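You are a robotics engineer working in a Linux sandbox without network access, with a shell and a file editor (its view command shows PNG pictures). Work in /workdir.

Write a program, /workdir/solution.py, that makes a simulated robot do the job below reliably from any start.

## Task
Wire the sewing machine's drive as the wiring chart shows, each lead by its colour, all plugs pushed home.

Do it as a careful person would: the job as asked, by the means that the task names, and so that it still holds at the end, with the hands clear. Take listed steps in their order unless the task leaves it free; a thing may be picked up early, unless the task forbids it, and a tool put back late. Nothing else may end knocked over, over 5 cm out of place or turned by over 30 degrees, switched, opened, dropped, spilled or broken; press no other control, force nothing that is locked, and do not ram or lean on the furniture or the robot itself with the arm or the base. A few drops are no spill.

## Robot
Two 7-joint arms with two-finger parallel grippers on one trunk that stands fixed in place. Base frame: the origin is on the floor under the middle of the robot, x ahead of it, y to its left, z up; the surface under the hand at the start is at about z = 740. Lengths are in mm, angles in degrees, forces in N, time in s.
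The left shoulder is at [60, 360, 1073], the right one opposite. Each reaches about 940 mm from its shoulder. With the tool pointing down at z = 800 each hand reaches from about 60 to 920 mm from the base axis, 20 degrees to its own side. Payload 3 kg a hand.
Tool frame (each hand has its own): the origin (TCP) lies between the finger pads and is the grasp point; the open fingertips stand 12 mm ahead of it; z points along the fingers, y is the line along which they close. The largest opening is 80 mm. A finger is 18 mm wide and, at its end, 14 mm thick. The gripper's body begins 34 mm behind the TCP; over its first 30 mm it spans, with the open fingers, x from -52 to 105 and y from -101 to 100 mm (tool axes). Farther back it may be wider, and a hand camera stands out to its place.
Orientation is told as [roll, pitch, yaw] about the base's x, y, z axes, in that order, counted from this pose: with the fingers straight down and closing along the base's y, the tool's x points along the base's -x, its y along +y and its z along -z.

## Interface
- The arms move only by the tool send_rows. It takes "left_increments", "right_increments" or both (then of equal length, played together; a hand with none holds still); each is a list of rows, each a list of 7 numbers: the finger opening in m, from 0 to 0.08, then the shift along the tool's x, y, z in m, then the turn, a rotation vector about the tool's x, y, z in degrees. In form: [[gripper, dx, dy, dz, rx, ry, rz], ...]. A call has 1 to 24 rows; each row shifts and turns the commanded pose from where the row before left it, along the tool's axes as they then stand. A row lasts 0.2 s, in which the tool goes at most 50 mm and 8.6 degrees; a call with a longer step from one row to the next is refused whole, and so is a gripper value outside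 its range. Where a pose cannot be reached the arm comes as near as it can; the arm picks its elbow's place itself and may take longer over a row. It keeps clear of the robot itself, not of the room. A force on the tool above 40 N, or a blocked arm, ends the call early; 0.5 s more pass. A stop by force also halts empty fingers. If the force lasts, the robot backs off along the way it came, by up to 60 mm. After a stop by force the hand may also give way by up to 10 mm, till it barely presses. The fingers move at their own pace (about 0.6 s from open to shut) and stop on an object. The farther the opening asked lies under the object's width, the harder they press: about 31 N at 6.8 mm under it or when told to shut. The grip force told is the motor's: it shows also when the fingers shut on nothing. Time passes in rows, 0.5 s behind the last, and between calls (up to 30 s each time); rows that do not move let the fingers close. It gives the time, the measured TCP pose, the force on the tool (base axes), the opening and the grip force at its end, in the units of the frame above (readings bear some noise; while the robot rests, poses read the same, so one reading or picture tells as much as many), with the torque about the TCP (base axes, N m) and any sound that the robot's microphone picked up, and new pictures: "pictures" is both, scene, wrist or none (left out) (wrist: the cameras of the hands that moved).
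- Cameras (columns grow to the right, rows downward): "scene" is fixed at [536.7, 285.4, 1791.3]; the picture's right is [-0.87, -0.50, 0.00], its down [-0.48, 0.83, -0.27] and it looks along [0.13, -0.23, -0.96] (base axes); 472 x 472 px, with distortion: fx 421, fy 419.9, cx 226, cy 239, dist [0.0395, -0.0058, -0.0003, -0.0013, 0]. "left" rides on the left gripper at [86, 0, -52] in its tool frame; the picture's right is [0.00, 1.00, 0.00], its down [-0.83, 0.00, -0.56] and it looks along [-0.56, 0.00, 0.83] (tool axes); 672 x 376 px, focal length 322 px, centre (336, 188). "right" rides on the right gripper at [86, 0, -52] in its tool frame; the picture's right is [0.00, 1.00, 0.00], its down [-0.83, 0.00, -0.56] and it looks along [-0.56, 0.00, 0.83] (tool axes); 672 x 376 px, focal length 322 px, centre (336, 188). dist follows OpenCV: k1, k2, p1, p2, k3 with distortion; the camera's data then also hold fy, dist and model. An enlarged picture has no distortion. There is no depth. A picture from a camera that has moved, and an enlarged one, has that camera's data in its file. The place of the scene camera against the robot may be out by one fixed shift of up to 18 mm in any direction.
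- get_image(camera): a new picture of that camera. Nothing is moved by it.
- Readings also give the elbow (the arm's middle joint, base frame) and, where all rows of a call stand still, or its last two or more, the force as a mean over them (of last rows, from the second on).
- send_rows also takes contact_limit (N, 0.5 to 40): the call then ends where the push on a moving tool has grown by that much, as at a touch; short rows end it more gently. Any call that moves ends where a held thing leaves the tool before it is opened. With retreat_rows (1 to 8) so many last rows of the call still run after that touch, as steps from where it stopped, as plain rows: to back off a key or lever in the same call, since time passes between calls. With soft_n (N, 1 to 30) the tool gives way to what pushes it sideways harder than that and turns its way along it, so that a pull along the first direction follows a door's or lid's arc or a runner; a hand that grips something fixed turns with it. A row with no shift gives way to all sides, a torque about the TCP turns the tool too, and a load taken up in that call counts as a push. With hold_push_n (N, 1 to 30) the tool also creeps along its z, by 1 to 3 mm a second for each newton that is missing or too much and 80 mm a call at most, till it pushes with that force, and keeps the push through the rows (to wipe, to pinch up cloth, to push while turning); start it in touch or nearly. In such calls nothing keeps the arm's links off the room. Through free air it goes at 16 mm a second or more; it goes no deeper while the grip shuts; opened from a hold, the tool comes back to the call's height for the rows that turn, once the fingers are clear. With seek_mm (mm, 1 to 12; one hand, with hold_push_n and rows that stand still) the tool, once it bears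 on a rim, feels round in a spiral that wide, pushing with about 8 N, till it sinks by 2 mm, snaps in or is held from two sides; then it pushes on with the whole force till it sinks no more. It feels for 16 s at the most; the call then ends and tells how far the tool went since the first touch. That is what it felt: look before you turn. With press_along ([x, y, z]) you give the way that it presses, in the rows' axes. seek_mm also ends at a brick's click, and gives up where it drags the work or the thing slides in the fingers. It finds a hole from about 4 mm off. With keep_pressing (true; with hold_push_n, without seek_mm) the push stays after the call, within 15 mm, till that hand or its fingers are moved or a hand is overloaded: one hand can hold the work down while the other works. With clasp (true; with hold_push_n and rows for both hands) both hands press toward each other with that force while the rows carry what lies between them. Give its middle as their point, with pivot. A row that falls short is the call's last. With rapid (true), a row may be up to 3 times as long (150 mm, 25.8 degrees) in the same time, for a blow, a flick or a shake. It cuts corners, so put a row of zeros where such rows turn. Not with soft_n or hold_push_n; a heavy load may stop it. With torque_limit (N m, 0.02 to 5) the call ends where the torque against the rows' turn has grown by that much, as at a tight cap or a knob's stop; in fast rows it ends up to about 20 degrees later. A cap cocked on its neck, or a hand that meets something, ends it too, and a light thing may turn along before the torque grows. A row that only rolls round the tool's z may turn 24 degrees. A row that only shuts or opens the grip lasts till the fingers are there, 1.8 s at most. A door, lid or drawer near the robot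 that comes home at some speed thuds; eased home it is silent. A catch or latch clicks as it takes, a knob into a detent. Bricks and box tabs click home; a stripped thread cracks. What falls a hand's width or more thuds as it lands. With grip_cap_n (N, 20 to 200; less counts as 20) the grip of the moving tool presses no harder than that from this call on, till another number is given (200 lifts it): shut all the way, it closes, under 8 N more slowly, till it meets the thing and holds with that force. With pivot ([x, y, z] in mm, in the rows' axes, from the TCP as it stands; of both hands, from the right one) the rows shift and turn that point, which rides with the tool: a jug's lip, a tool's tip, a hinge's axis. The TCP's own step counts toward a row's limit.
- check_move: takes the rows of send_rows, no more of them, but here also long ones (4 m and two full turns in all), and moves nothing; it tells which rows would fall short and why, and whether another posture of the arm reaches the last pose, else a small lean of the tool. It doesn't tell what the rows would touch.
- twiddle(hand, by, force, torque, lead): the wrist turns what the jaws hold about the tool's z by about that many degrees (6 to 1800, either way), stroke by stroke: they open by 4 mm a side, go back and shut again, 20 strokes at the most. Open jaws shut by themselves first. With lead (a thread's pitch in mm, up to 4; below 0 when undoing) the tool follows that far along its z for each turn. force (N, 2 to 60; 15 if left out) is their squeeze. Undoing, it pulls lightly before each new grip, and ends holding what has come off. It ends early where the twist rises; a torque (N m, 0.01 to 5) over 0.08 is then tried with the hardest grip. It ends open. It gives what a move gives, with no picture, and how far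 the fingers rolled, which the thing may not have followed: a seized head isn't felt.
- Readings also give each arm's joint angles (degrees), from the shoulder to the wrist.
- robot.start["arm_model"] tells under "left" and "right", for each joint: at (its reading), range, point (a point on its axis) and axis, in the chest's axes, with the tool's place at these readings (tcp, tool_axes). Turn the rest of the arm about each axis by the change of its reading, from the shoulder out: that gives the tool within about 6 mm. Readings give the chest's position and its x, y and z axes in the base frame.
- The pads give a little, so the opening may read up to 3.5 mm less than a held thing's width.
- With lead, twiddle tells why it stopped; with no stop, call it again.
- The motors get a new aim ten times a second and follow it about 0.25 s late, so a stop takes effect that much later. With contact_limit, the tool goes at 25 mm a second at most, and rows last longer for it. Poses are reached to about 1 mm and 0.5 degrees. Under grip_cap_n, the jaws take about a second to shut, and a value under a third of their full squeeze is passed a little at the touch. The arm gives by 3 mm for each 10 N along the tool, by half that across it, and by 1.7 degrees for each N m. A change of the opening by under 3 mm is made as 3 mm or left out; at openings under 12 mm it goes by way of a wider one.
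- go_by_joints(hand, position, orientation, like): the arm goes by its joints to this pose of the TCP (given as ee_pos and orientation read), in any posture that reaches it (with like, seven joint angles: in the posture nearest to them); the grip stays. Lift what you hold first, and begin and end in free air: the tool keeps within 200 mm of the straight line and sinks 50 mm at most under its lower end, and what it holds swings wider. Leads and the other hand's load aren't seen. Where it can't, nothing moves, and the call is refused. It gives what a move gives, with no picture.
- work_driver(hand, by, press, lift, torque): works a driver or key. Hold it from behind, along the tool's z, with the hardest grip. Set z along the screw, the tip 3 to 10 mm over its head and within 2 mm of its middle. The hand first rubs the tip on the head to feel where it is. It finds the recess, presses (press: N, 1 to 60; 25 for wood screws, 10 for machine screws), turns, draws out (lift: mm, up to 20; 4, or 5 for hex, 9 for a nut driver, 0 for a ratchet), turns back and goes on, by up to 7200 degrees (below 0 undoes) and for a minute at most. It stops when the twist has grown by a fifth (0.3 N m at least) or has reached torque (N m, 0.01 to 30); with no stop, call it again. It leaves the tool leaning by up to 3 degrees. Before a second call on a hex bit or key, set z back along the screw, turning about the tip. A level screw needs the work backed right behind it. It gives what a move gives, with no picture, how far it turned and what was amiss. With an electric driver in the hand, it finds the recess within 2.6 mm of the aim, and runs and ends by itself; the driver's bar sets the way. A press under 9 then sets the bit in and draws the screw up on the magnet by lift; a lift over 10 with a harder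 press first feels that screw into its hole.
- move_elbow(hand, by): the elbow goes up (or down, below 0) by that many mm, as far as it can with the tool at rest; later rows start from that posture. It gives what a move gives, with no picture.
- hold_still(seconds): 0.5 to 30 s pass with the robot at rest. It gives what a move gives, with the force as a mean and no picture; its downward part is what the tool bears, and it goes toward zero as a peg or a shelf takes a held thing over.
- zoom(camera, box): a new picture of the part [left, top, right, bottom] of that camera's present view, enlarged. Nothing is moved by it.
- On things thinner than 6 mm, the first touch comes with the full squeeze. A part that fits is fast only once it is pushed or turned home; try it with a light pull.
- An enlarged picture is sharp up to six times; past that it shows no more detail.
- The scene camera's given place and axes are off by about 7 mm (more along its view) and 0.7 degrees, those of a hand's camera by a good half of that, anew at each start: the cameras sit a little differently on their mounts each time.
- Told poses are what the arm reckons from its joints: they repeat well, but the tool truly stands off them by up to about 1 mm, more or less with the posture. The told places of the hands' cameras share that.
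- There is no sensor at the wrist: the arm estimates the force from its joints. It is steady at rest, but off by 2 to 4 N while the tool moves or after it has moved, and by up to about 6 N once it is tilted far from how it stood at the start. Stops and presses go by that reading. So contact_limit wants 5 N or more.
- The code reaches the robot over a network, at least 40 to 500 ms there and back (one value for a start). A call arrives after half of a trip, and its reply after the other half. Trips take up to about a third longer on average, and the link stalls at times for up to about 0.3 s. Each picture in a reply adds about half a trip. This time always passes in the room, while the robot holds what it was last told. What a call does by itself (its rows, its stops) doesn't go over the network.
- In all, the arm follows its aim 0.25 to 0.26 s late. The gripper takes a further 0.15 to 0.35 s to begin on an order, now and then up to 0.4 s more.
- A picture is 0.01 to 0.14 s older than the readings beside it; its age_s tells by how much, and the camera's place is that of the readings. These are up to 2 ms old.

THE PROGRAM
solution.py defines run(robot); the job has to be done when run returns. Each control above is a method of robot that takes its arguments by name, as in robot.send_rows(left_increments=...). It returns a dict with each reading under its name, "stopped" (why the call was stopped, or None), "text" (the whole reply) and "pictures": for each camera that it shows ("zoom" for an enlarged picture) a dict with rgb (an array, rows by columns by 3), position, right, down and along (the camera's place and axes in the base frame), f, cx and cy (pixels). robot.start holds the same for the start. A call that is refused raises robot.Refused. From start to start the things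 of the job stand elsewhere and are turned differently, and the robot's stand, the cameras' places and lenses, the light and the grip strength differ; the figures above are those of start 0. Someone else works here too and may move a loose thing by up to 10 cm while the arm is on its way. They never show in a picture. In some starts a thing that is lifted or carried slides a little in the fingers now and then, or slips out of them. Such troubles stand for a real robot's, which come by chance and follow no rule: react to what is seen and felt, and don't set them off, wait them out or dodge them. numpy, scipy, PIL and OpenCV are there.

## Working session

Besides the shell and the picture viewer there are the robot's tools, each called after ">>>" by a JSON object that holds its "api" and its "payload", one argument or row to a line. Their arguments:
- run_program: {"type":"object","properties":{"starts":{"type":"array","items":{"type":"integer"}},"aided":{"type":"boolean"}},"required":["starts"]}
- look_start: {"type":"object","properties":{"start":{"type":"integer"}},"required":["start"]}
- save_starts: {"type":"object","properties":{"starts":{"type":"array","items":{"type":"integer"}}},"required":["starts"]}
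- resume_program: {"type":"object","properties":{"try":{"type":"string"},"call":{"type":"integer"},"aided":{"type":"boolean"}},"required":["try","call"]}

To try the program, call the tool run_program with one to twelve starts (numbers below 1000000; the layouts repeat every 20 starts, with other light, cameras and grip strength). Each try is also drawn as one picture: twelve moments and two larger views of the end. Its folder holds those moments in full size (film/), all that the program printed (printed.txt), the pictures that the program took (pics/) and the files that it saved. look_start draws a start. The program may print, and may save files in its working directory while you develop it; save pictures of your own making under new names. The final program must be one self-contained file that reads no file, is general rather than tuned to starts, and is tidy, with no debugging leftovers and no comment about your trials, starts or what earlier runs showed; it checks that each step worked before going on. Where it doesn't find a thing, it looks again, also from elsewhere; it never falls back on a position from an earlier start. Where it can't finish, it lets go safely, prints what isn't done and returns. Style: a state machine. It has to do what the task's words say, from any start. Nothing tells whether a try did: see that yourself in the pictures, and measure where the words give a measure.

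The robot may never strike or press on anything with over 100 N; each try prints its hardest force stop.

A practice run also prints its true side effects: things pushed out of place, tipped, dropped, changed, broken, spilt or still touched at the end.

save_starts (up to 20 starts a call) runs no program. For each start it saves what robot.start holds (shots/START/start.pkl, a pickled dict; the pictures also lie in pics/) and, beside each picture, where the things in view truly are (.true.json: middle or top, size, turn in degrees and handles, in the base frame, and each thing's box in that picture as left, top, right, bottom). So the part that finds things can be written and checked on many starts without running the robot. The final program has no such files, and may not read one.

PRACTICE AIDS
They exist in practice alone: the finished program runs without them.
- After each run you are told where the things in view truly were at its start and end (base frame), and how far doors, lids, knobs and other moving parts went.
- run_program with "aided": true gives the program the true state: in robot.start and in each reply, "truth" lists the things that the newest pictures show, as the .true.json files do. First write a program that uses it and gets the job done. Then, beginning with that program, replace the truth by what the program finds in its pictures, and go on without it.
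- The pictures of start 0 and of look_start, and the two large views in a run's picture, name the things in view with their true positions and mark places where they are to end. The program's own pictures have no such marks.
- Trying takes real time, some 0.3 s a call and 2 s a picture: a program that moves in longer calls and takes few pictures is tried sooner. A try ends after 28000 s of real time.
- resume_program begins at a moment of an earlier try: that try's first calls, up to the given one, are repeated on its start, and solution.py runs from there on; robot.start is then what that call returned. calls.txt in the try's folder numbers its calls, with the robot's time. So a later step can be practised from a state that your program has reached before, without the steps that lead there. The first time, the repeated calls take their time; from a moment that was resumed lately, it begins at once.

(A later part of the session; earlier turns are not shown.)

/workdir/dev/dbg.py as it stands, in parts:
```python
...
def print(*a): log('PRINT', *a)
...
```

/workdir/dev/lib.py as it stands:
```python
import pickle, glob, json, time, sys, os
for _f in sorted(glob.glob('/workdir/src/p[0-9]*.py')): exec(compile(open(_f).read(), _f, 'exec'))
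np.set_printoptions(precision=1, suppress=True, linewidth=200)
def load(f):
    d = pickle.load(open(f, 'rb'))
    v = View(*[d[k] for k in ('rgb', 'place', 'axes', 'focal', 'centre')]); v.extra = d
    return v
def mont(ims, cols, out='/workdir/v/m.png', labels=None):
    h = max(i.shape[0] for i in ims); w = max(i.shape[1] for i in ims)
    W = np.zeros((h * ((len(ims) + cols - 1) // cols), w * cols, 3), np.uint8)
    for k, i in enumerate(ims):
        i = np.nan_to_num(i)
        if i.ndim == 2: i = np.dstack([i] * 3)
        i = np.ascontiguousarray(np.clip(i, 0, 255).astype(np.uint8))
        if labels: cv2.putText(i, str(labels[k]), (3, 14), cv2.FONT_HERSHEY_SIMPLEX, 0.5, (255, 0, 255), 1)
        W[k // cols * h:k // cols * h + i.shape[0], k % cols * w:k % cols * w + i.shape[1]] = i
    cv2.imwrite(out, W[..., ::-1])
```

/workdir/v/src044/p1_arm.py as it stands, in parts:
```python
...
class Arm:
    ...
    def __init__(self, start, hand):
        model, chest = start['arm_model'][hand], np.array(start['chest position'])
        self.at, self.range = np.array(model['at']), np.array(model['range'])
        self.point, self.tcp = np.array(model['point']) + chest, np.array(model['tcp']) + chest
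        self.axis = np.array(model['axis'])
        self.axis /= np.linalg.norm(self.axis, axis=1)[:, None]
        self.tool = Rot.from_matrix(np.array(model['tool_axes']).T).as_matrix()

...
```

>>> {"api": "run_program", "payload": {
  "starts": [100,101,102,103,104,105,106,107,108,109,110,111],
  "aided": false
}}

```text
start 100: the program ran to its end; ended at 1036 s after 648 calls; force stops 0; side effects: none; picture: runs/044_start100/film.png
truly, at the start (base frame, mm): red lead middle [710.0, 291.0, 743.0]; red plug middle [697.0, 145.0, 749.0], turned -23.0 degrees; red plug middle [664.0, 159.0, 749.0], turned -23.0 degrees; yellow lead middle [574.0, 376.0, 744.0]; yellow plug middle [609.0, 234.0, 747.0], turned 8.0 degrees; yellow plug middle [573.0, 235.0, 747.0], turned 5.0 degrees; green lead middle [541.0, 336.0, 743.0]; green plug middle [532.0, 192.0, 747.0], turned -9.0 degrees; green plug middle [497.0, 199.0, 747.0], turned -9.0 degrees; blue lead middle [617.0, -113.0, 744.0]; blue plug middle [700.0, -1.0, 747.0], turned -24.0 degrees; blue plug middle [668.0, 27.0, 747.0], turned -28.0 degrees; black lead middle [601.0, -61.0, 744.0]; black plug middle [609.0, 80.0, 746.0], turned 6.0 degrees; black plug middle [573.0, 80.0, 746.0], turned 1.0 degrees; white lead middle [481.0, -169.0, 743.0]
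truly, at the end (base frame, mm): red lead middle [607.0, 231.0, 757.0]; red plug middle [732.0, 355.0, 774.0], turned 91.0 degrees; red plug middle [732.0, 158.0, 774.0], turned 90.0 degrees; yellow lead middle [596.0, 224.0, 755.0]; yellow plug middle [732.0, 295.0, 774.0], turned 91.0 degrees; yellow plug middle [732.0, 197.0, 774.0], turned 90.0 degrees; green lead middle [626.0, 293.0, 757.0]; green plug middle [732.0, 465.0, 774.0], turned 90.0 degrees; green plug middle [732.0, 119.0, 774.0], turned 90.0 degrees; blue lead middle [596.0, -46.0, 753.0]; blue plug middle [732.0, -97.0, 774.0], turned -89.0 degrees; blue plug middle [732.0, 42.0, 774.0], turned -90.0 degrees; black lead middle [622.0, -55.0, 759.0]; black plug middle [730.0, -197.0, 774.0], turned -92.0 degrees; black plug middle [731.0, 80.0, 774.0], turned -89.0 degrees; white lead middle [612.0, -140.0, 755.0]

start 101: the program ran to its end; ended at 1021 s after 650 calls; force stops 0; side effects: none; picture: runs/044_start101/film.png
truly, at the start (base frame, mm): red lead middle [582.0, 223.0, 748.0]; red plug middle [653.0, 98.0, 749.0], turned 21.0 degrees; red plug middle [619.0, 85.0, 749.0], turned 21.0 degrees; yellow lead middle [585.0, 393.0, 743.0]; yellow plug middle [546.0, 254.0, 747.0], turned -23.0 degrees; yellow plug middle [513.0, 268.0, 747.0], turned -23.0 degrees; green lead middle [480.0, 263.0, 743.0]; green plug middle [548.0, 134.0, 747.0], turned 14.0 degrees; green plug middle [513.0, 125.0, 747.0], turned 14.0 degrees; blue lead middle [651.0, -171.0, 743.0]; blue plug middle [642.0, -27.0, 747.0], turned 11.0 degrees; blue plug middle [607.0, -34.0, 747.0], turned 11.0 degrees; black lead middle [549.0, -153.0, 743.0]; black plug middle [564.0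, -11.0, 746.0], turned 1.0 degrees; black plug middle [528.0, -12.0, 746.0], turned 1.0 degrees; white lead middle [450.0, -227.0, 743.0]
truly, at the end (base frame, mm): red lead middle [547.0, 259.0, 756.0]; red plug middle [682.0, 355.0, 774.0], turned 90.0 degrees; red plug middle [682.0, 159.0, 774.0], turned 90.0 degrees; yellow lead middle [543.0, 251.0, 753.0]; yellow plug middle [682.0, 295.0, 774.0], turned 91.0 degrees; yellow plug middle [682.0, 198.0, 774.0], turned 89.0 degrees; green lead middle [577.0, 291.0, 755.0]; green plug middle [682.0, 465.0, 774.0], turned 91.0 degrees; green plug middle [682.0, 120.0, 774.0], turned 90.0 degrees; blue lead middle [553.0, -62.0, 754.0]; blue plug middle [681.0, -97.0, 774.0], turned -89.0 degrees; blue plug middle [682.0, 42.0, 774.0], turned -90.0 degrees; black lead middle [560.0, -59.0, 756.0]; black plug middle [681.0, -198.0, 774.0], turned -90.0 degrees; black plug middle [680.0, 81.0, 773.0], turned -90.0 degrees; white lead middle [561.0, -129.0, 756.0]

start 102: the program ran to its end; ended at 1096 s after 678 calls; force stops 1, the hardest at 40 N; side effects: none; picture: runs/044_start102/film.png
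truly, at the start (base frame, mm): red lead middle [691.0, 337.0, 743.0]; red plug middle [681.0, 193.0, 749.0], turned -11.0 degrees; red plug middle [645.0, 200.0, 749.0], turned -11.0 degrees; yellow lead middle [527.0, 310.0, 743.0]; yellow plug middle [573.0, 182.0, 747.0], turned 2.0 degrees; yellow plug middle [544.0, 162.0, 747.0], turned 20.0 degrees; green lead middle [501.0, 427.0, 745.0]; green plug middle [515.0, 290.0, 747.0], turned -2.0 degrees; green plug middle [488.0, 278.0, 747.0], turned 1.0 degrees; blue lead middle [631.0, -159.0, 743.0]; blue plug middle [666.0, -19.0, 747.0], turned -7.0 degrees; blue plug middle [631.0, -14.0, 747.0], turned -7.0 degrees; black lead middle [573.0, -32.0, 743.0]; black plug middle [662.0, 79.0, 746.0], turned -28.0 degrees; black plug middle [631.0, 97.0, 746.0], turned -34.0 degrees; white lead middle [526.0, -119.0, 744.0]
truly, at the end (base frame, mm): red lead middle [602.0, 306.0, 753.0]; red plug middle [732.0, 405.0, 774.0], turned 90.0 degrees; red plug middle [732.0, 209.0, 774.0], turned 90.0 degrees; yellow lead middle [593.0, 312.0, 755.0]; yellow plug middle [732.0, 345.0, 774.0], turned 89.0 degrees; yellow plug middle [732.0, 247.0, 773.0], turned 90.0 degrees; green lead middle [625.0, 341.0, 758.0]; green plug middle [732.0, 514.0, 774.0], turned 92.0 degrees; green plug middle [732.0, 169.0, 774.0], turned 90.0 degrees; blue lead middle [596.0, 7.0, 752.0]; blue plug middle [732.0, -47.0, 774.0], turned -89.0 degrees; blue plug middle [732.0, 92.0, 774.0], turned -90.0 degrees; black lead middle [609.0, -7.0, 756.0]; black plug middle [730.0, -148.0, 774.0], turned -91.0 degrees; black plug middle [730.0, 130.0, 774.0], turned -89.0 degrees; white lead middle [611.0, -91.0, 758.0]
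approach: the white plug is not where it was seen
approach: the white plug is not where it was seen
take: the fingers met something at the white plug

start 103: the program ran to its end; ended at 1194 s after 698 calls; force stops 0; side effects: none; picture: runs/044_start103/film.png
truly, at the start (base frame, mm): red lead middle [573.0, 408.0, 743.0]; red plug middle [606.0, 267.0, 749.0], turned 6.0 degrees; red plug middle [570.0, 263.0, 749.0], turned 6.0 degrees; yellow lead middle [505.0, 235.0, 743.0]; yellow plug middle [565.0, 104.0, 747.0], turned 17.0 degrees; yellow plug middle [531.0, 93.0, 747.0], turned 17.0 degrees; green lead middle [416.0, 422.0, 743.0]; green plug middle [437.0, 280.0, 747.0], turned 1.0 degrees; green plug middle [401.0, 279.0, 747.0], turned 1.0 degrees; blue lead middle [585.0, -205.0, 743.0]; blue plug middle [578.0, -59.0, 747.0], turned 19.0 degrees; blue plug middle [544.0, -71.0, 747.0], turned 19.0 degrees; black lead middle [451.0, -147.0, 744.0]; black plug middle [498.0, -8.0, 746.0], turned -14.0 degrees; black plug middle [465.0, -10.0, 746.0], turned -12.0 degrees; white lead middle [423.0, -38.0, 743.0]
truly, at the end (base frame, mm): red lead middle [500.0, 264.0, 753.0]; red plug middle [632.0, 355.0, 774.0], turned 90.0 degrees; red plug middle [632.0, 159.0, 774.0], turned 90.0 degrees; yellow lead middle [493.0, 244.0, 754.0]; yellow plug middle [632.0, 295.0, 774.0], turned 90.0 degrees; yellow plug middle [632.0, 198.0, 774.0], turned 89.0 degrees; green lead middle [525.0, 293.0, 759.0]; green plug middle [632.0, 465.0, 774.0], turned 90.0 degrees; green plug middle [632.0, 119.0, 775.0], turned 90.0 degrees; blue lead middle [501.0, -48.0, 756.0]; blue plug middle [632.0, -97.0, 774.0], turned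 -90.0 degrees; blue plug middle [632.0, 42.0, 774.0], turned -90.0 degrees; black lead middle [517.0, -68.0, 754.0]; black plug middle [631.0, -198.0, 774.0], turned -90.0 degrees; black plug middle [631.0, 80.0, 774.0], turned -90.0 degrees; white lead middle [512.0, -129.0, 756.0]
approach: the white plug is not where it was seen

start 104: the program ran to its end; ended at 1118 s after 642 calls; force stops 0; side effects: none; picture: runs/044_start104/film.png
truly, at the start (base frame, mm): red lead middle [614.0, 191.0, 743.0]; red plug middle [606.0, 45.0, 749.0], turned -22.0 degrees; red plug middle [572.0, 58.0, 749.0], turned -21.0 degrees; yellow lead middle [521.0, 187.0, 743.0]; yellow plug middle [468.0, 53.0, 747.0], turned -29.0 degrees; yellow plug middle [436.0, 70.0, 747.0], turned -29.0 degrees; green lead middle [421.0, 296.0, 743.0]; green plug middle [442.0, 154.0, 747.0], turned 1.0 degrees; green plug middle [406.0, 153.0, 747.0], turned 1.0 degrees; blue lead middle [514.0, -188.0, 744.0]; blue plug middle [581.0, -60.0, 747.0], turned -20.0 degrees; blue plug middle [548.0, -48.0, 747.0], turned -20.0 degrees; black lead middle [482.0, -206.0, 745.0]; black plug middle [491.0, -63.0, 746.0], turned -3.0 degrees; black plug middle [464.0, -68.0, 746.0], turned -3.0 degrees; white lead middle [425.0, -244.0, 743.0]
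truly, at the end (base frame, mm): red lead middle [499.0, 206.0, 754.0]; red plug middle [632.0, 305.0, 774.0], turned 90.0 degrees; red plug middle [632.0, 109.0, 774.0], turned 89.0 degrees; yellow lead middle [492.0, 196.0, 755.0]; yellow plug middle [632.0, 245.0, 774.0], turned 90.0 degrees; yellow plug middle [632.0, 148.0, 774.0], turned 89.0 degrees; green lead middle [526.0, 243.0, 757.0]; green plug middle [632.0, 415.0, 774.0], turned 91.0 degrees; green plug middle [632.0, 70.0, 774.0], turned 89.0 degrees; blue lead middle [494.0, -79.0, 753.0]; blue plug middle [632.0, -147.0, 774.0], turned -90.0 degrees; blue plug middle [632.0, -8.0, 774.0], turned -90.0 degrees; black lead middle [511.0, -107.0, 756.0]; black plug middle [631.0, -248.0, 774.0], turned -91.0 degrees; black plug middle [631.0, 30.0, 774.0], turned -90.0 degrees; white lead middle [511.0, -190.0, 755.0]

start 105: the program ran to its end; ended at 1191 s after 747 calls; force stops 0; side effects: none; picture: runs/044_start105/film.png
truly, at the start (base frame, mm): red lead middle [556.0, 190.0, 748.0]; red plug middle [524.0, 68.0, 749.0], turned 3.0 degrees; red plug middle [488.0, 67.0, 749.0], turned 3.0 degrees; yellow lead middle [559.0, 268.0, 743.0]; yellow plug middle [599.0, 129.0, 747.0], turned 9.0 degrees; yellow plug middle [563.0, 124.0, 747.0], turned 9.0 degrees; green lead middle [482.0, 279.0, 743.0]; green plug middle [514.0, 138.0, 747.0], turned 5.0 degrees; green plug middle [478.0, 135.0, 747.0], turned 5.0 degrees; blue lead middle [563.0, -194.0, 743.0]; blue plug middle [582.0, -51.0, 747.0], turned 0.0 degrees; blue plug middle [546.0, -51.0, 747.0], turned 0.0 degrees; black lead middle [463.0, -173.0, 743.0]; black plug middle [502.0, -36.0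, 746.0], turned -9.0 degrees; black plug middle [466.0, -31.0, 746.0], turned -9.0 degrees; white lead middle [344.0, -228.0, 728.0]
truly, at the end (base frame, mm): red lead middle [513.0, 235.0, 757.0]; red plug middle [632.0, 305.0, 774.0], turned 90.0 degrees; red plug middle [632.0, 109.0, 773.0], turned 89.0 degrees; yellow lead middle [493.0, 202.0, 751.0]; yellow plug middle [632.0, 245.0, 774.0], turned 90.0 degrees; yellow plug middle [632.0, 148.0, 774.0], turned 89.0 degrees; green lead middle [539.0, 216.0, 764.0]; green plug middle [632.0, 415.0, 774.0], turned 92.0 degrees; green plug middle [632.0, 70.0, 774.0], turned 90.0 degrees; blue lead middle [496.0, -92.0, 752.0]; blue plug middle [633.0, -147.0, 774.0], turned -90.0 degrees; blue plug middle [632.0, -8.0, 774.0], turned -90.0 degrees; black lead middle [510.0, -106.0, 756.0]; black plug middle [631.0, -248.0, 774.0], turned -91.0 degrees; black plug middle [631.0, 31.0, 774.0], turned -89.0 degrees; white lead middle [512.0, -192.0, 758.0]
carry: the left hand is held up at [556. 130. 812.]

start 106: the program ran to its end; ended at 1511 s after 872 calls; force stops 0; side effects: none; picture: runs/044_start106/film.png
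truly, at the start (base frame, mm): red lead middle [640.0, 150.0, 743.0]; red plug middle [604.0, 9.0, 749.0], turned -30.0 degrees; red plug middle [573.0, 27.0, 749.0], turned -30.0 degrees; yellow lead middle [525.0, 142.0, 743.0]; yellow plug middle [498.0, 4.0, 747.0], turned -11.0 degrees; yellow plug middle [462.0, 11.0, 747.0], turned -11.0 degrees; green lead middle [381.0, 206.0, 724.0]; green plug middle [476.0, 103.0, 747.0], turned 36.0 degrees; green plug middle [447.0, 82.0, 747.0], turned 35.0 degrees; blue lead middle [641.0, -237.0, 744.0]; blue plug middle [665.0, -95.0, 747.0], turned -4.0 degrees; blue plug middle [632.0, -93.0, 747.0], turned 8.0 degrees; black lead middle [591.0, -202.0, 744.0]; black plug middle [572.0, -61.0, 746.0], turned 14.0 degrees; black plug middle [537.0, -69.0, 746.0], turned 16.0 degrees; white lead middle [472.0, -254.0, 743.0]
truly, at the end (base frame, mm): red lead middle [556.0, 150.0, 753.0]; red plug middle [682.0, 255.0, 774.0], turned 90.0 degrees; red plug middle [682.0, 59.0, 774.0], turned 90.0 degrees; yellow lead middle [547.0, 172.0, 755.0]; yellow plug middle [682.0, 195.0, 774.0], turned 90.0 degrees; yellow plug middle [682.0, 97.0, 774.0], turned 90.0 degrees; green lead middle [575.0, 192.0, 758.0]; green plug middle [682.0, 365.0, 774.0], turned 90.0 degrees; green plug middle [682.0, 19.0, 774.0], turned 90.0 degrees; blue lead middle [514.0, -222.0, 754.0]; blue plug middle [500.0, -339.0, 748.0], turned -3.0 degrees; blue plug middle [682.0, -59.0, 774.0], turned -88.0 degrees; black lead middle [595.0, -166.0, 756.0]; black plug middle [680.0, -297.0, 774.0], turned -93.0 degrees; black plug middle [681.0, -20.0, 774.0], turned -89.0 degrees; white lead middle [563.0, -242.0, 760.0]
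take: the fingers missed the blue plug
not done: the blue lead is not in the socket panel

start 107: the program ran to its end; ended at 990 s after 616 calls; force stops 0; side effects: none; picture: runs/044_start107/film.png
truly, at the start (base frame, mm): red lead middle [568.0, 299.0, 743.0]; red plug middle [643.0, 176.0, 749.0], turned 24.0 degrees; red plug middle [610.0, 161.0, 749.0], turned 24.0 degrees; yellow lead middle [479.0, 116.0, 743.0]; yellow plug middle [531.0, -15.0, 747.0], turned 15.0 degrees; yellow plug middle [496.0, -24.0, 747.0], turned 15.0 degrees; green lead middle [441.0, 191.0, 743.0]; green plug middle [478.0, 52.0, 747.0], turned 8.0 degrees; green plug middle [442.0, 47.0, 747.0], turned 8.0 degrees; blue lead middle [589.0, -180.0, 743.0]; blue plug middle [627.0, -41.0, 747.0], turned -8.0 degrees; blue plug middle [592.0, -36.0, 747.0], turned -8.0 degrees; black lead middle [494.0, -291.0, 744.0]; black plug middle [551.0, -160.0, 746.0], turned -18.0 degrees; black plug middle [515.0, -151.0, 746.0], turned -15.0 degrees; white lead middle [446.0, -239.0, 744.0]
truly, at the end (base frame, mm): red lead middle [550.0, 160.0, 752.0]; red plug middle [682.0, 255.0, 774.0], turned 90.0 degrees; red plug middle [682.0, 59.0, 774.0], turned 89.0 degrees; yellow lead middle [545.0, 164.0, 755.0]; yellow plug middle [682.0, 195.0, 774.0], turned 89.0 degrees; yellow plug middle [682.0, 97.0, 774.0], turned 90.0 degrees; green lead middle [575.0, 192.0, 758.0]; green plug middle [682.0, 365.0, 774.0], turned 91.0 degrees; green plug middle [682.0, 19.0, 774.0], turned 90.0 degrees; blue lead middle [545.0, -129.0, 751.0]; blue plug middle [682.0, -197.0, 774.0], turned -90.0 degrees; blue plug middle [682.0, -58.0, 774.0],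 turned -90.0 degrees; black lead middle [588.0, -192.0, 759.0]; black plug middle [681.0, -298.0, 774.0], turned -90.0 degrees; black plug middle [681.0, -19.0, 774.0], turned -90.0 degrees; white lead middle [590.0, -207.0, 778.0]

start 108: the program ran to its end; ended at 1307 s after 639 calls; force stops 0; side effects: none; picture: runs/044_start108/film.png
truly, at the start (base frame, mm): red lead middle [584.0, 324.0, 743.0]; red plug middle [641.0, 192.0, 749.0], turned 16.0 degrees; red plug middle [606.0, 182.0, 749.0], turned 16.0 degrees; yellow lead middle [502.0, 116.0, 743.0]; yellow plug middle [512.0, -24.0, 747.0], turned 5.0 degrees; yellow plug middle [476.0, -27.0, 747.0], turned 5.0 degrees; green lead middle [426.0, 252.0, 743.0]; green plug middle [467.0, 114.0, 747.0], turned 9.0 degrees; green plug middle [432.0, 108.0, 747.0], turned 9.0 degrees; blue lead middle [662.0, -178.0, 743.0]; blue plug middle [639.0, -33.0, 747.0], turned 34.0 degrees; blue plug middle [610.0, -53.0, 747.0], turned 34.0 degrees; black lead middle [585.0, -295.0, 743.0]; black plug middle [539.0, -160.0, 746.0], turned 26.0 degrees; black plug middle [507.0, -176.0, 746.0], turned 26.0 degrees; white lead middle [463.0, -247.0, 743.0]
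truly, at the end (base frame, mm): red lead middle [555.0, 170.0, 753.0]; red plug middle [682.0, 255.0, 774.0], turned 90.0 degrees; red plug middle [682.0, 59.0, 774.0], turned 90.0 degrees; yellow lead middle [563.0, 192.0, 753.0]; yellow plug middle [682.0, 195.0, 774.0], turned 90.0 degrees; yellow plug middle [682.0, 98.0, 774.0], turned 90.0 degrees; green lead middle [578.0, 196.0, 757.0]; green plug middle [682.0, 365.0, 774.0], turned 91.0 degrees; green plug middle [682.0, 20.0, 774.0], turned 89.0 degrees; blue lead middle [544.0, -123.0, 753.0]; blue plug middle [683.0, -197.0, 774.0], turned -90.0 degrees; blue plug middle [682.0, -58.0, 774.0], turned -90.0 degrees; black lead middle [560.0, -157.0, 755.0]; black plug middle [681.0, -298.0, 774.0], turned -90.0 degrees; black plug middle [681.0, -19.0, 774.0], turned -89.0 degrees; white lead middle [562.0, -241.0, 756.0]

start 109: the program ran to its end; ended at 1154 s after 703 calls; force stops 0; side effects: none; picture: runs/044_start109/film.png
truly, at the start (base frame, mm): red lead middle [647.0, 232.0, 743.0]; red plug middle [633.0, 88.0, 749.0], turned -13.0 degrees; red plug middle [597.0, 97.0, 749.0], turned -13.0 degrees; yellow lead middle [544.0, 229.0, 743.0]; yellow plug middle [553.0, 85.0, 747.0], turned -4.0 degrees; yellow plug middle [517.0, 88.0, 747.0], turned -4.0 degrees; green lead middle [430.0, 185.0, 743.0]; green plug middle [472.0, 47.0, 747.0], turned 9.0 degrees; green plug middle [436.0, 41.0, 747.0], turned 9.0 degrees; blue lead middle [561.0, -273.0, 743.0]; blue plug middle [653.0, -162.0, 747.0], turned -32.0 degrees; blue plug middle [622.0, -143.0, 747.0], turned -32.0 degrees; black lead middle [636.0, -193.0, 747.0]; black plug middle [601.0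, -60.0, 746.0], turned 19.0 degrees; black plug middle [568.0, -71.0, 746.0], turned 19.0 degrees; white lead middle [401.0, -186.0, 736.0]
truly, at the end (base frame, mm): red lead middle [549.0, 162.0, 754.0]; red plug middle [682.0, 255.0, 774.0], turned 90.0 degrees; red plug middle [682.0, 59.0, 774.0], turned 90.0 degrees; yellow lead middle [543.0, 142.0, 753.0]; yellow plug middle [682.0, 195.0, 774.0], turned 90.0 degrees; yellow plug middle [682.0, 98.0, 774.0], turned 90.0 degrees; green lead middle [575.0, 193.0, 758.0]; green plug middle [682.0, 365.0, 774.0], turned 91.0 degrees; green plug middle [682.0, 20.0, 774.0], turned 89.0 degrees; blue lead middle [554.0, -153.0, 754.0]; blue plug middle [682.0, -197.0, 774.0], turned -90.0 degrees; blue plug middle [682.0, -58.0, 774.0], turned -89.0 degrees; black lead middle [601.0, -198.0, 763.0]; black plug middle [681.0, -298.0, 774.0], turned -90.0 degrees; black plug middle [681.0, -19.0, 774.0], turned 90.0 degrees; white lead middle [562.0, -234.0, 754.0]

start 110: the program ran to its end; ended at 1163 s after 655 calls; force stops 0; side effects: none; picture: runs/044_start110/film.png
truly, at the start (base frame, mm): red lead middle [573.0, 264.0, 743.0]; red plug middle [594.0, 121.0, 749.0], turned 1.0 degrees; red plug middle [558.0, 120.0, 749.0], turned 1.0 degrees; yellow lead middle [468.0, 343.0, 743.0]; yellow plug middle [504.0, 203.0, 747.0], turned 7.0 degrees; yellow plug middle [468.0, 198.0, 747.0], turned 7.0 degrees; green lead middle [367.0, 245.0, 742.0]; green plug middle [420.0, 111.0, 747.0], turned 14.0 degrees; green plug middle [385.0, 102.0, 747.0], turned 14.0 degrees; blue lead middle [582.0, -154.0, 743.0]; blue plug middle [608.0, -13.0, 747.0], turned -2.0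 degrees; blue plug middle [572.0, -9.0, 747.0], turned -3.0 degrees; black lead middle [525.0, -191.0, 744.0]; black plug middle [488.0, -52.0, 746.0], turned 23.0 degrees; black plug middle [457.0, -68.0, 746.0], turned 27.0 degrees; white lead middle [465.0, 2.0, 743.0]
truly, at the end (base frame, mm): red lead middle [499.0, 259.0, 754.0]; red plug middle [632.0, 355.0, 774.0], turned 90.0 degrees; red plug middle [632.0, 159.0, 774.0], turned 90.0 degrees; yellow lead middle [493.0, 244.0, 753.0]; yellow plug middle [632.0, 295.0, 774.0], turned 90.0 degrees; yellow plug middle [632.0, 198.0, 774.0], turned 90.0 degrees; green lead middle [525.0, 293.0, 759.0]; green plug middle [632.0, 465.0, 774.0], turned 90.0 degrees; green plug middle [632.0, 120.0, 775.0], turned 90.0 degrees; blue lead middle [498.0, -51.0, 755.0]; blue plug middle [632.0, -97.0, 774.0], turned -90.0 degrees; blue plug middle [632.0, 42.0, 774.0], turned -90.0 degrees; black lead middle [511.0, -59.0, 754.0]; black plug middle [631.0, -198.0, 774.0], turned -90.0 degrees; black plug middle [631.0, 81.0, 774.0], turned -90.0 degrees; white lead middle [517.0, -119.0, 756.0]

start 111: the program ran to its end; ended at 1161 s after 712 calls; force stops 0; side effects: none; picture: runs/044_start111/film.png
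truly, at the start (base frame, mm): red lead middle [575.0, 266.0, 743.0]; red plug middle [612.0, 127.0, 749.0], turned 8.0 degrees; red plug middle [577.0, 122.0, 749.0], turned 8.0 degrees; yellow lead middle [524.0, 118.0, 743.0]; yellow plug middle [519.0, -28.0, 747.0], turned -17.0 degrees; yellow plug middle [485.0, -17.0, 747.0], turned -17.0 degrees; green lead middle [371.0, 140.0, 742.0]; green plug middle [436.0, 11.0, 747.0], turned 19.0 degrees; green plug middle [402.0, -1.0, 747.0], turned 19.0 degrees; blue lead middle [613.0, -299.0, 743.0]; blue plug middle [597.0, -153.0, 747.0], turned 26.0 degrees; blue plug middle [564.0, -169.0, 747.0], turned 26.0 degrees; black lead middle [526.0, -187.0, 743.0]; black plug middle [594.0, -60.0, 746.0], turned -4.0 degrees; black plug middle [559.0, -58.0, 746.0], turned -4.0 degrees; white lead middle [446.0, -264.0, 743.0]
truly, at the end (base frame, mm): red lead middle [501.0, 116.0, 753.0]; red plug middle [632.0, 205.0, 774.0], turned 90.0 degrees; red plug middle [632.0, 9.0, 775.0], turned 90.0 degrees; yellow lead middle [493.0, 83.0, 755.0]; yellow plug middle [632.0, 145.0, 774.0], turned 90.0 degrees; yellow plug middle [632.0, 47.0, 774.0], turned 90.0 degrees; green lead middle [522.0, 132.0, 755.0]; green plug middle [632.0, 314.0, 774.0], turned 92.0 degrees; green plug middle [632.0, -30.0, 774.0], turned 90.0 degrees; blue lead middle [517.0, -164.0, 780.0]; blue plug middle [632.0, -247.0, 774.0], turned -90.0 degrees; blue plug middle [632.0, -108.0, 774.0], turned -90.0 degrees; black lead middle [517.0, -197.0, 752.0]; black plug middle [630.0, -348.0, 773.0], turned -91.0 degrees; black plug middle [631.0, -70.0, 774.0], turned -90.0 degrees; white lead middle [512.0, -290.0, 754.0]
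```

```bash
cd /workdir && ls runs/044_start106 runs/044_start106/film && ls runs/044_start106/pics | grep png | wc -l && cat runs/044_start106/printed.txt && cat dev/ends.py && head -30 runs/044_start106/calls.txt
```

```text
runs/044_start106:
calls.txt
film
film.png
pics
printed.txt
solution.py

runs/044_start106/film:
00_0s.png
01_39s.png
02_97s.png
03_148s.png
04_241s.png
05_344s.png
06_538s.png
07_741s.png
08_925s.png
09_1081s.png
10_1330s.png
11_1511s.png
80
take: the fingers missed the blue plug
not done: the blue lead is not in the socket panel
# usage: ends.py RUN : the row of sockets in the last overview of each hand, rectified at the sockets' height
exec(open('/workdir/dev/lib.py').read())
import pickle
rows=[]
for run in sorted(glob.glob('/workdir/runs/%s_start*'%sys.argv[1])):
    halves={}
    for f in sorted(glob.glob(run+'/*_check.pkl')+glob.glob(run+'/*_look.pkl')):
        d=pickle.load(open(f,'rb'))
        if d['place'][2]>1090: halves[d['hand']]=d
    parts=[]
    for hand,side in (('left',1),('right',-1)):
        d=halves[hand]; v=View(d['rgb'],d['place'],d['axes'],d['focal'],d['centre']); s=d['sockets']
        m=np.mean([s[n] for n in '123456'],0)
        ys=m[1]+(np.arange(400,0,-0.55) if side==1 else np.arange(0,-410,-0.55)); xs=m[0]+np.arange(8,-48,-0.55)
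        xx,yy=np.meshgrid(xs,ys,indexing='ij')
        parts.append(np.nan_to_num(v.sample(v.rgb.astype(np.float32),np.dstack([xx,yy,np.full_like(xx,780)]))).astype(np.uint8))
    im=np.ascontiguousarray(np.hstack(parts)); cv2.putText(im,run.split('start')[1],(2,98),0,0.6,(255,0,255),2); rows.append(im)
cv2.imwrite('/workdir/v/m.png',np.vstack(rows)[...,::-1])
1 3.0 s go_by_joints
2 3.2 s get_image
3 7.2 s go_by_joints
4 8.7 s go_by_joints
5 10.9 s go_by_joints
6 11.1 s get_image
7 13.1 s go_by_joints
8 13.2 s get_image
9 15.2 s go_by_joints
10 15.3 s get_image
11 18.0 s go_by_joints
12 19.9 s go_by_joints
13 20.1 s get_image
14 25.2 s go_by_joints
15 27.4 s go_by_joints
16 29.1 s send_rows
17 29.2 s get_image
18 29.6 s check_move
19 31.9 s send_rows
20 33.0 s send_rows
21 34.9 s send_rows
22 36.3 s send_rows
23 36.5 s check_move
24 38.8 s send_rows
25 39.0 s check_move
26 40.4 s send_rows
27 40.6 s check_move
28 53.2 s send_rows
29 55.2 s go_by_joints
30 55.4 s check_move
```

View /workdir/runs/044_start106/film.png

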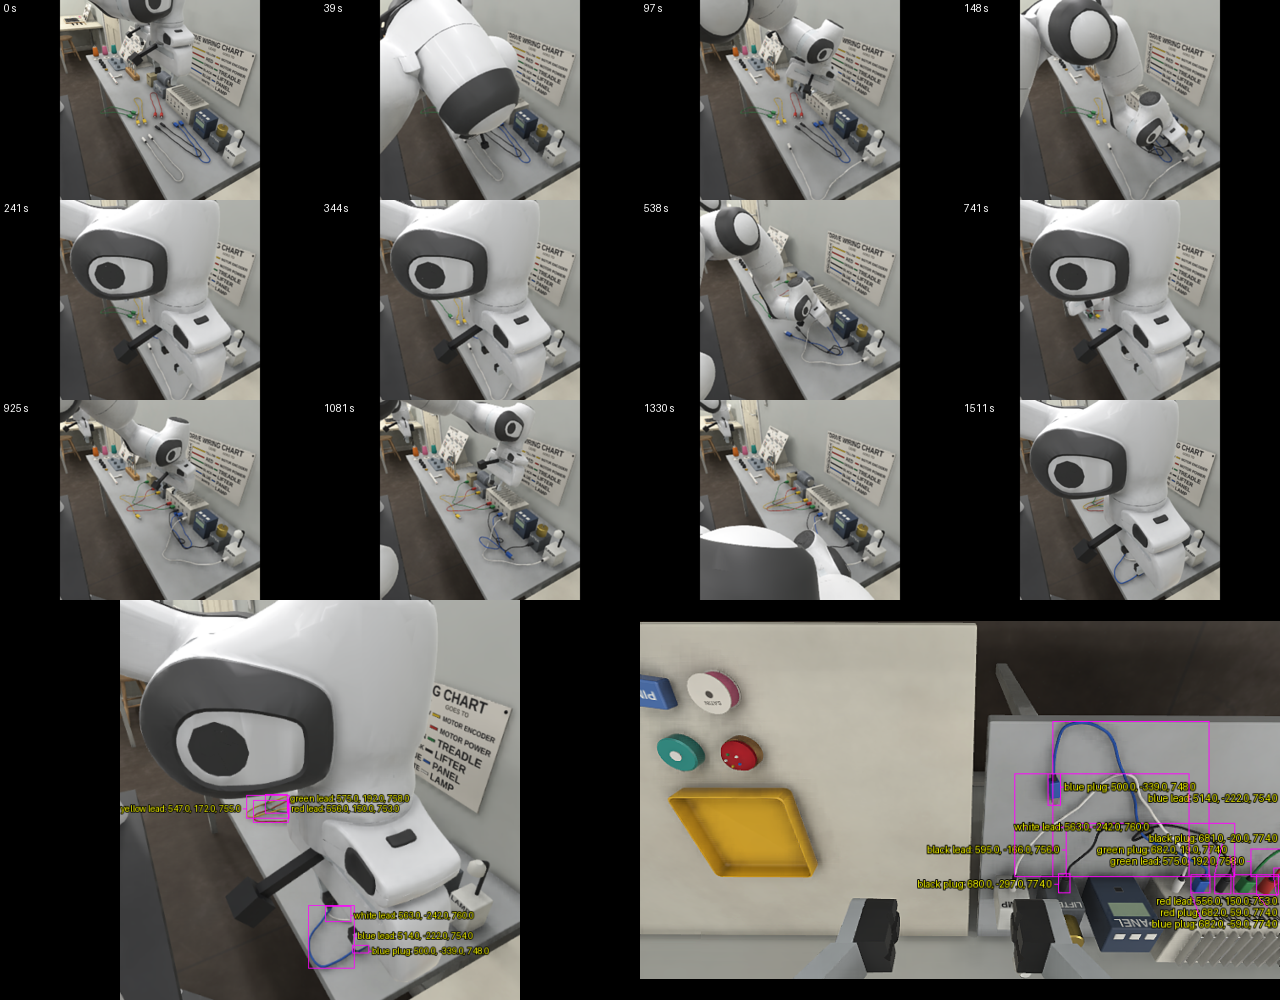

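```bash
cd /workdir && ls runs/044_start106/pics | head -12; cat runs/044_start106/pics/$(ls runs/044_start106/pics | grep json | grep -v true| sed -n 5p); cat > dev/pm.py <<'E'
# usage: pm.py RUN hand [high] : montage of a final-build run's pictures
import sys,glob,json,cv2,numpy as np,os
run,hand=sys.argv[1:3]; a,b=int(sys.argv[3]),int(sys.argv[4])
ims=[]
for f in sorted(glob.glob(f'/workdir/runs/{run}/pics/*_{hand}.png')):
    n=int(os.path.basename(f).split('_')[0]); j=json.load(open(f[:-4]+'.json'))
    pos=j.get('position') or j.get('camera',{}).get('position')
    if not a<=n<=b or pos[2]<float(os.environ.get('ZMIN',1000)): continue
    im=cv2.imread(f)[::-1,::-1]; im=np.ascontiguousarray(im[int(os.environ.get('T',60)):,60:620]); z=float(os.environ.get('Z',0.7)); im=cv2.resize(im,None,fx=z,fy=z,interpolation=cv2.INTER_AREA)
    cv2.putText(im,str(n),(3,16),0,0.6,(255,0,255),2); ims.append(im)
C=int(os.environ.get('C',4))
while len(ims)%C: ims.append(ims[0]*0)
cv2.imwrite('/workdir/v/m.png',np.vstack([np.hstack(ims[i:i+C]) for i in range(0,len(ims),C)]))
print(len(ims))
E
ls runs/044_start106/pics | grep right.png | tr '\n' ' '
```

```text
000_left.json
000_left.png
000_right.json
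000_right.png
000_scene.json
000_scene.png
002_right.json
002_right.png
007_right.json
007_right.png
010_right.json
010_right.png
{"position": [523.7, -61.2, 828.7], "right": [0.001, 1.0, -0.0036], "down": [0.435, 0.0028, 0.9004], "along": [0.9004, -0.0024, -0.435], "f": 322.4, "cx": 336.0, "cy": 188.0, "age_s": 0.045}000_right.png 002_right.png 007_right.png 010_right.png 012_right.png 016_right.png 021_right.png 066_right.png 071_right.png 114_right.png 119_right.png 141_right.png 320_right.png 324_right.png 363_right.png 412_right.png 415_right.png 454_right.png 506_right.png 509_right.png 546_right.png 548_right.png 551_right.png 553_right.png 577_right.png 595_right.png 597_right.png 622_right.png 624_right.png 626_right.png 630_right.png 647_right.png 651_right.png 670_right.png 673_right.png 692_right.png 694_right.png 696_right.png 698_right.png 748_right.png 753_right.png 769_right.png 773_right.png 790_right.png 794_right.png 810_right.png 814_right.png 834_right.png 838_right.png 857_right.png 861_right.png 881_right.png 885_right.png 904_right.png 908_right.png 928_right.png 
```

```bash
cd /workdir && C=3 Z=0.85 python dev/pm.py 044_start106 right 400 930
```

```text
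30
```

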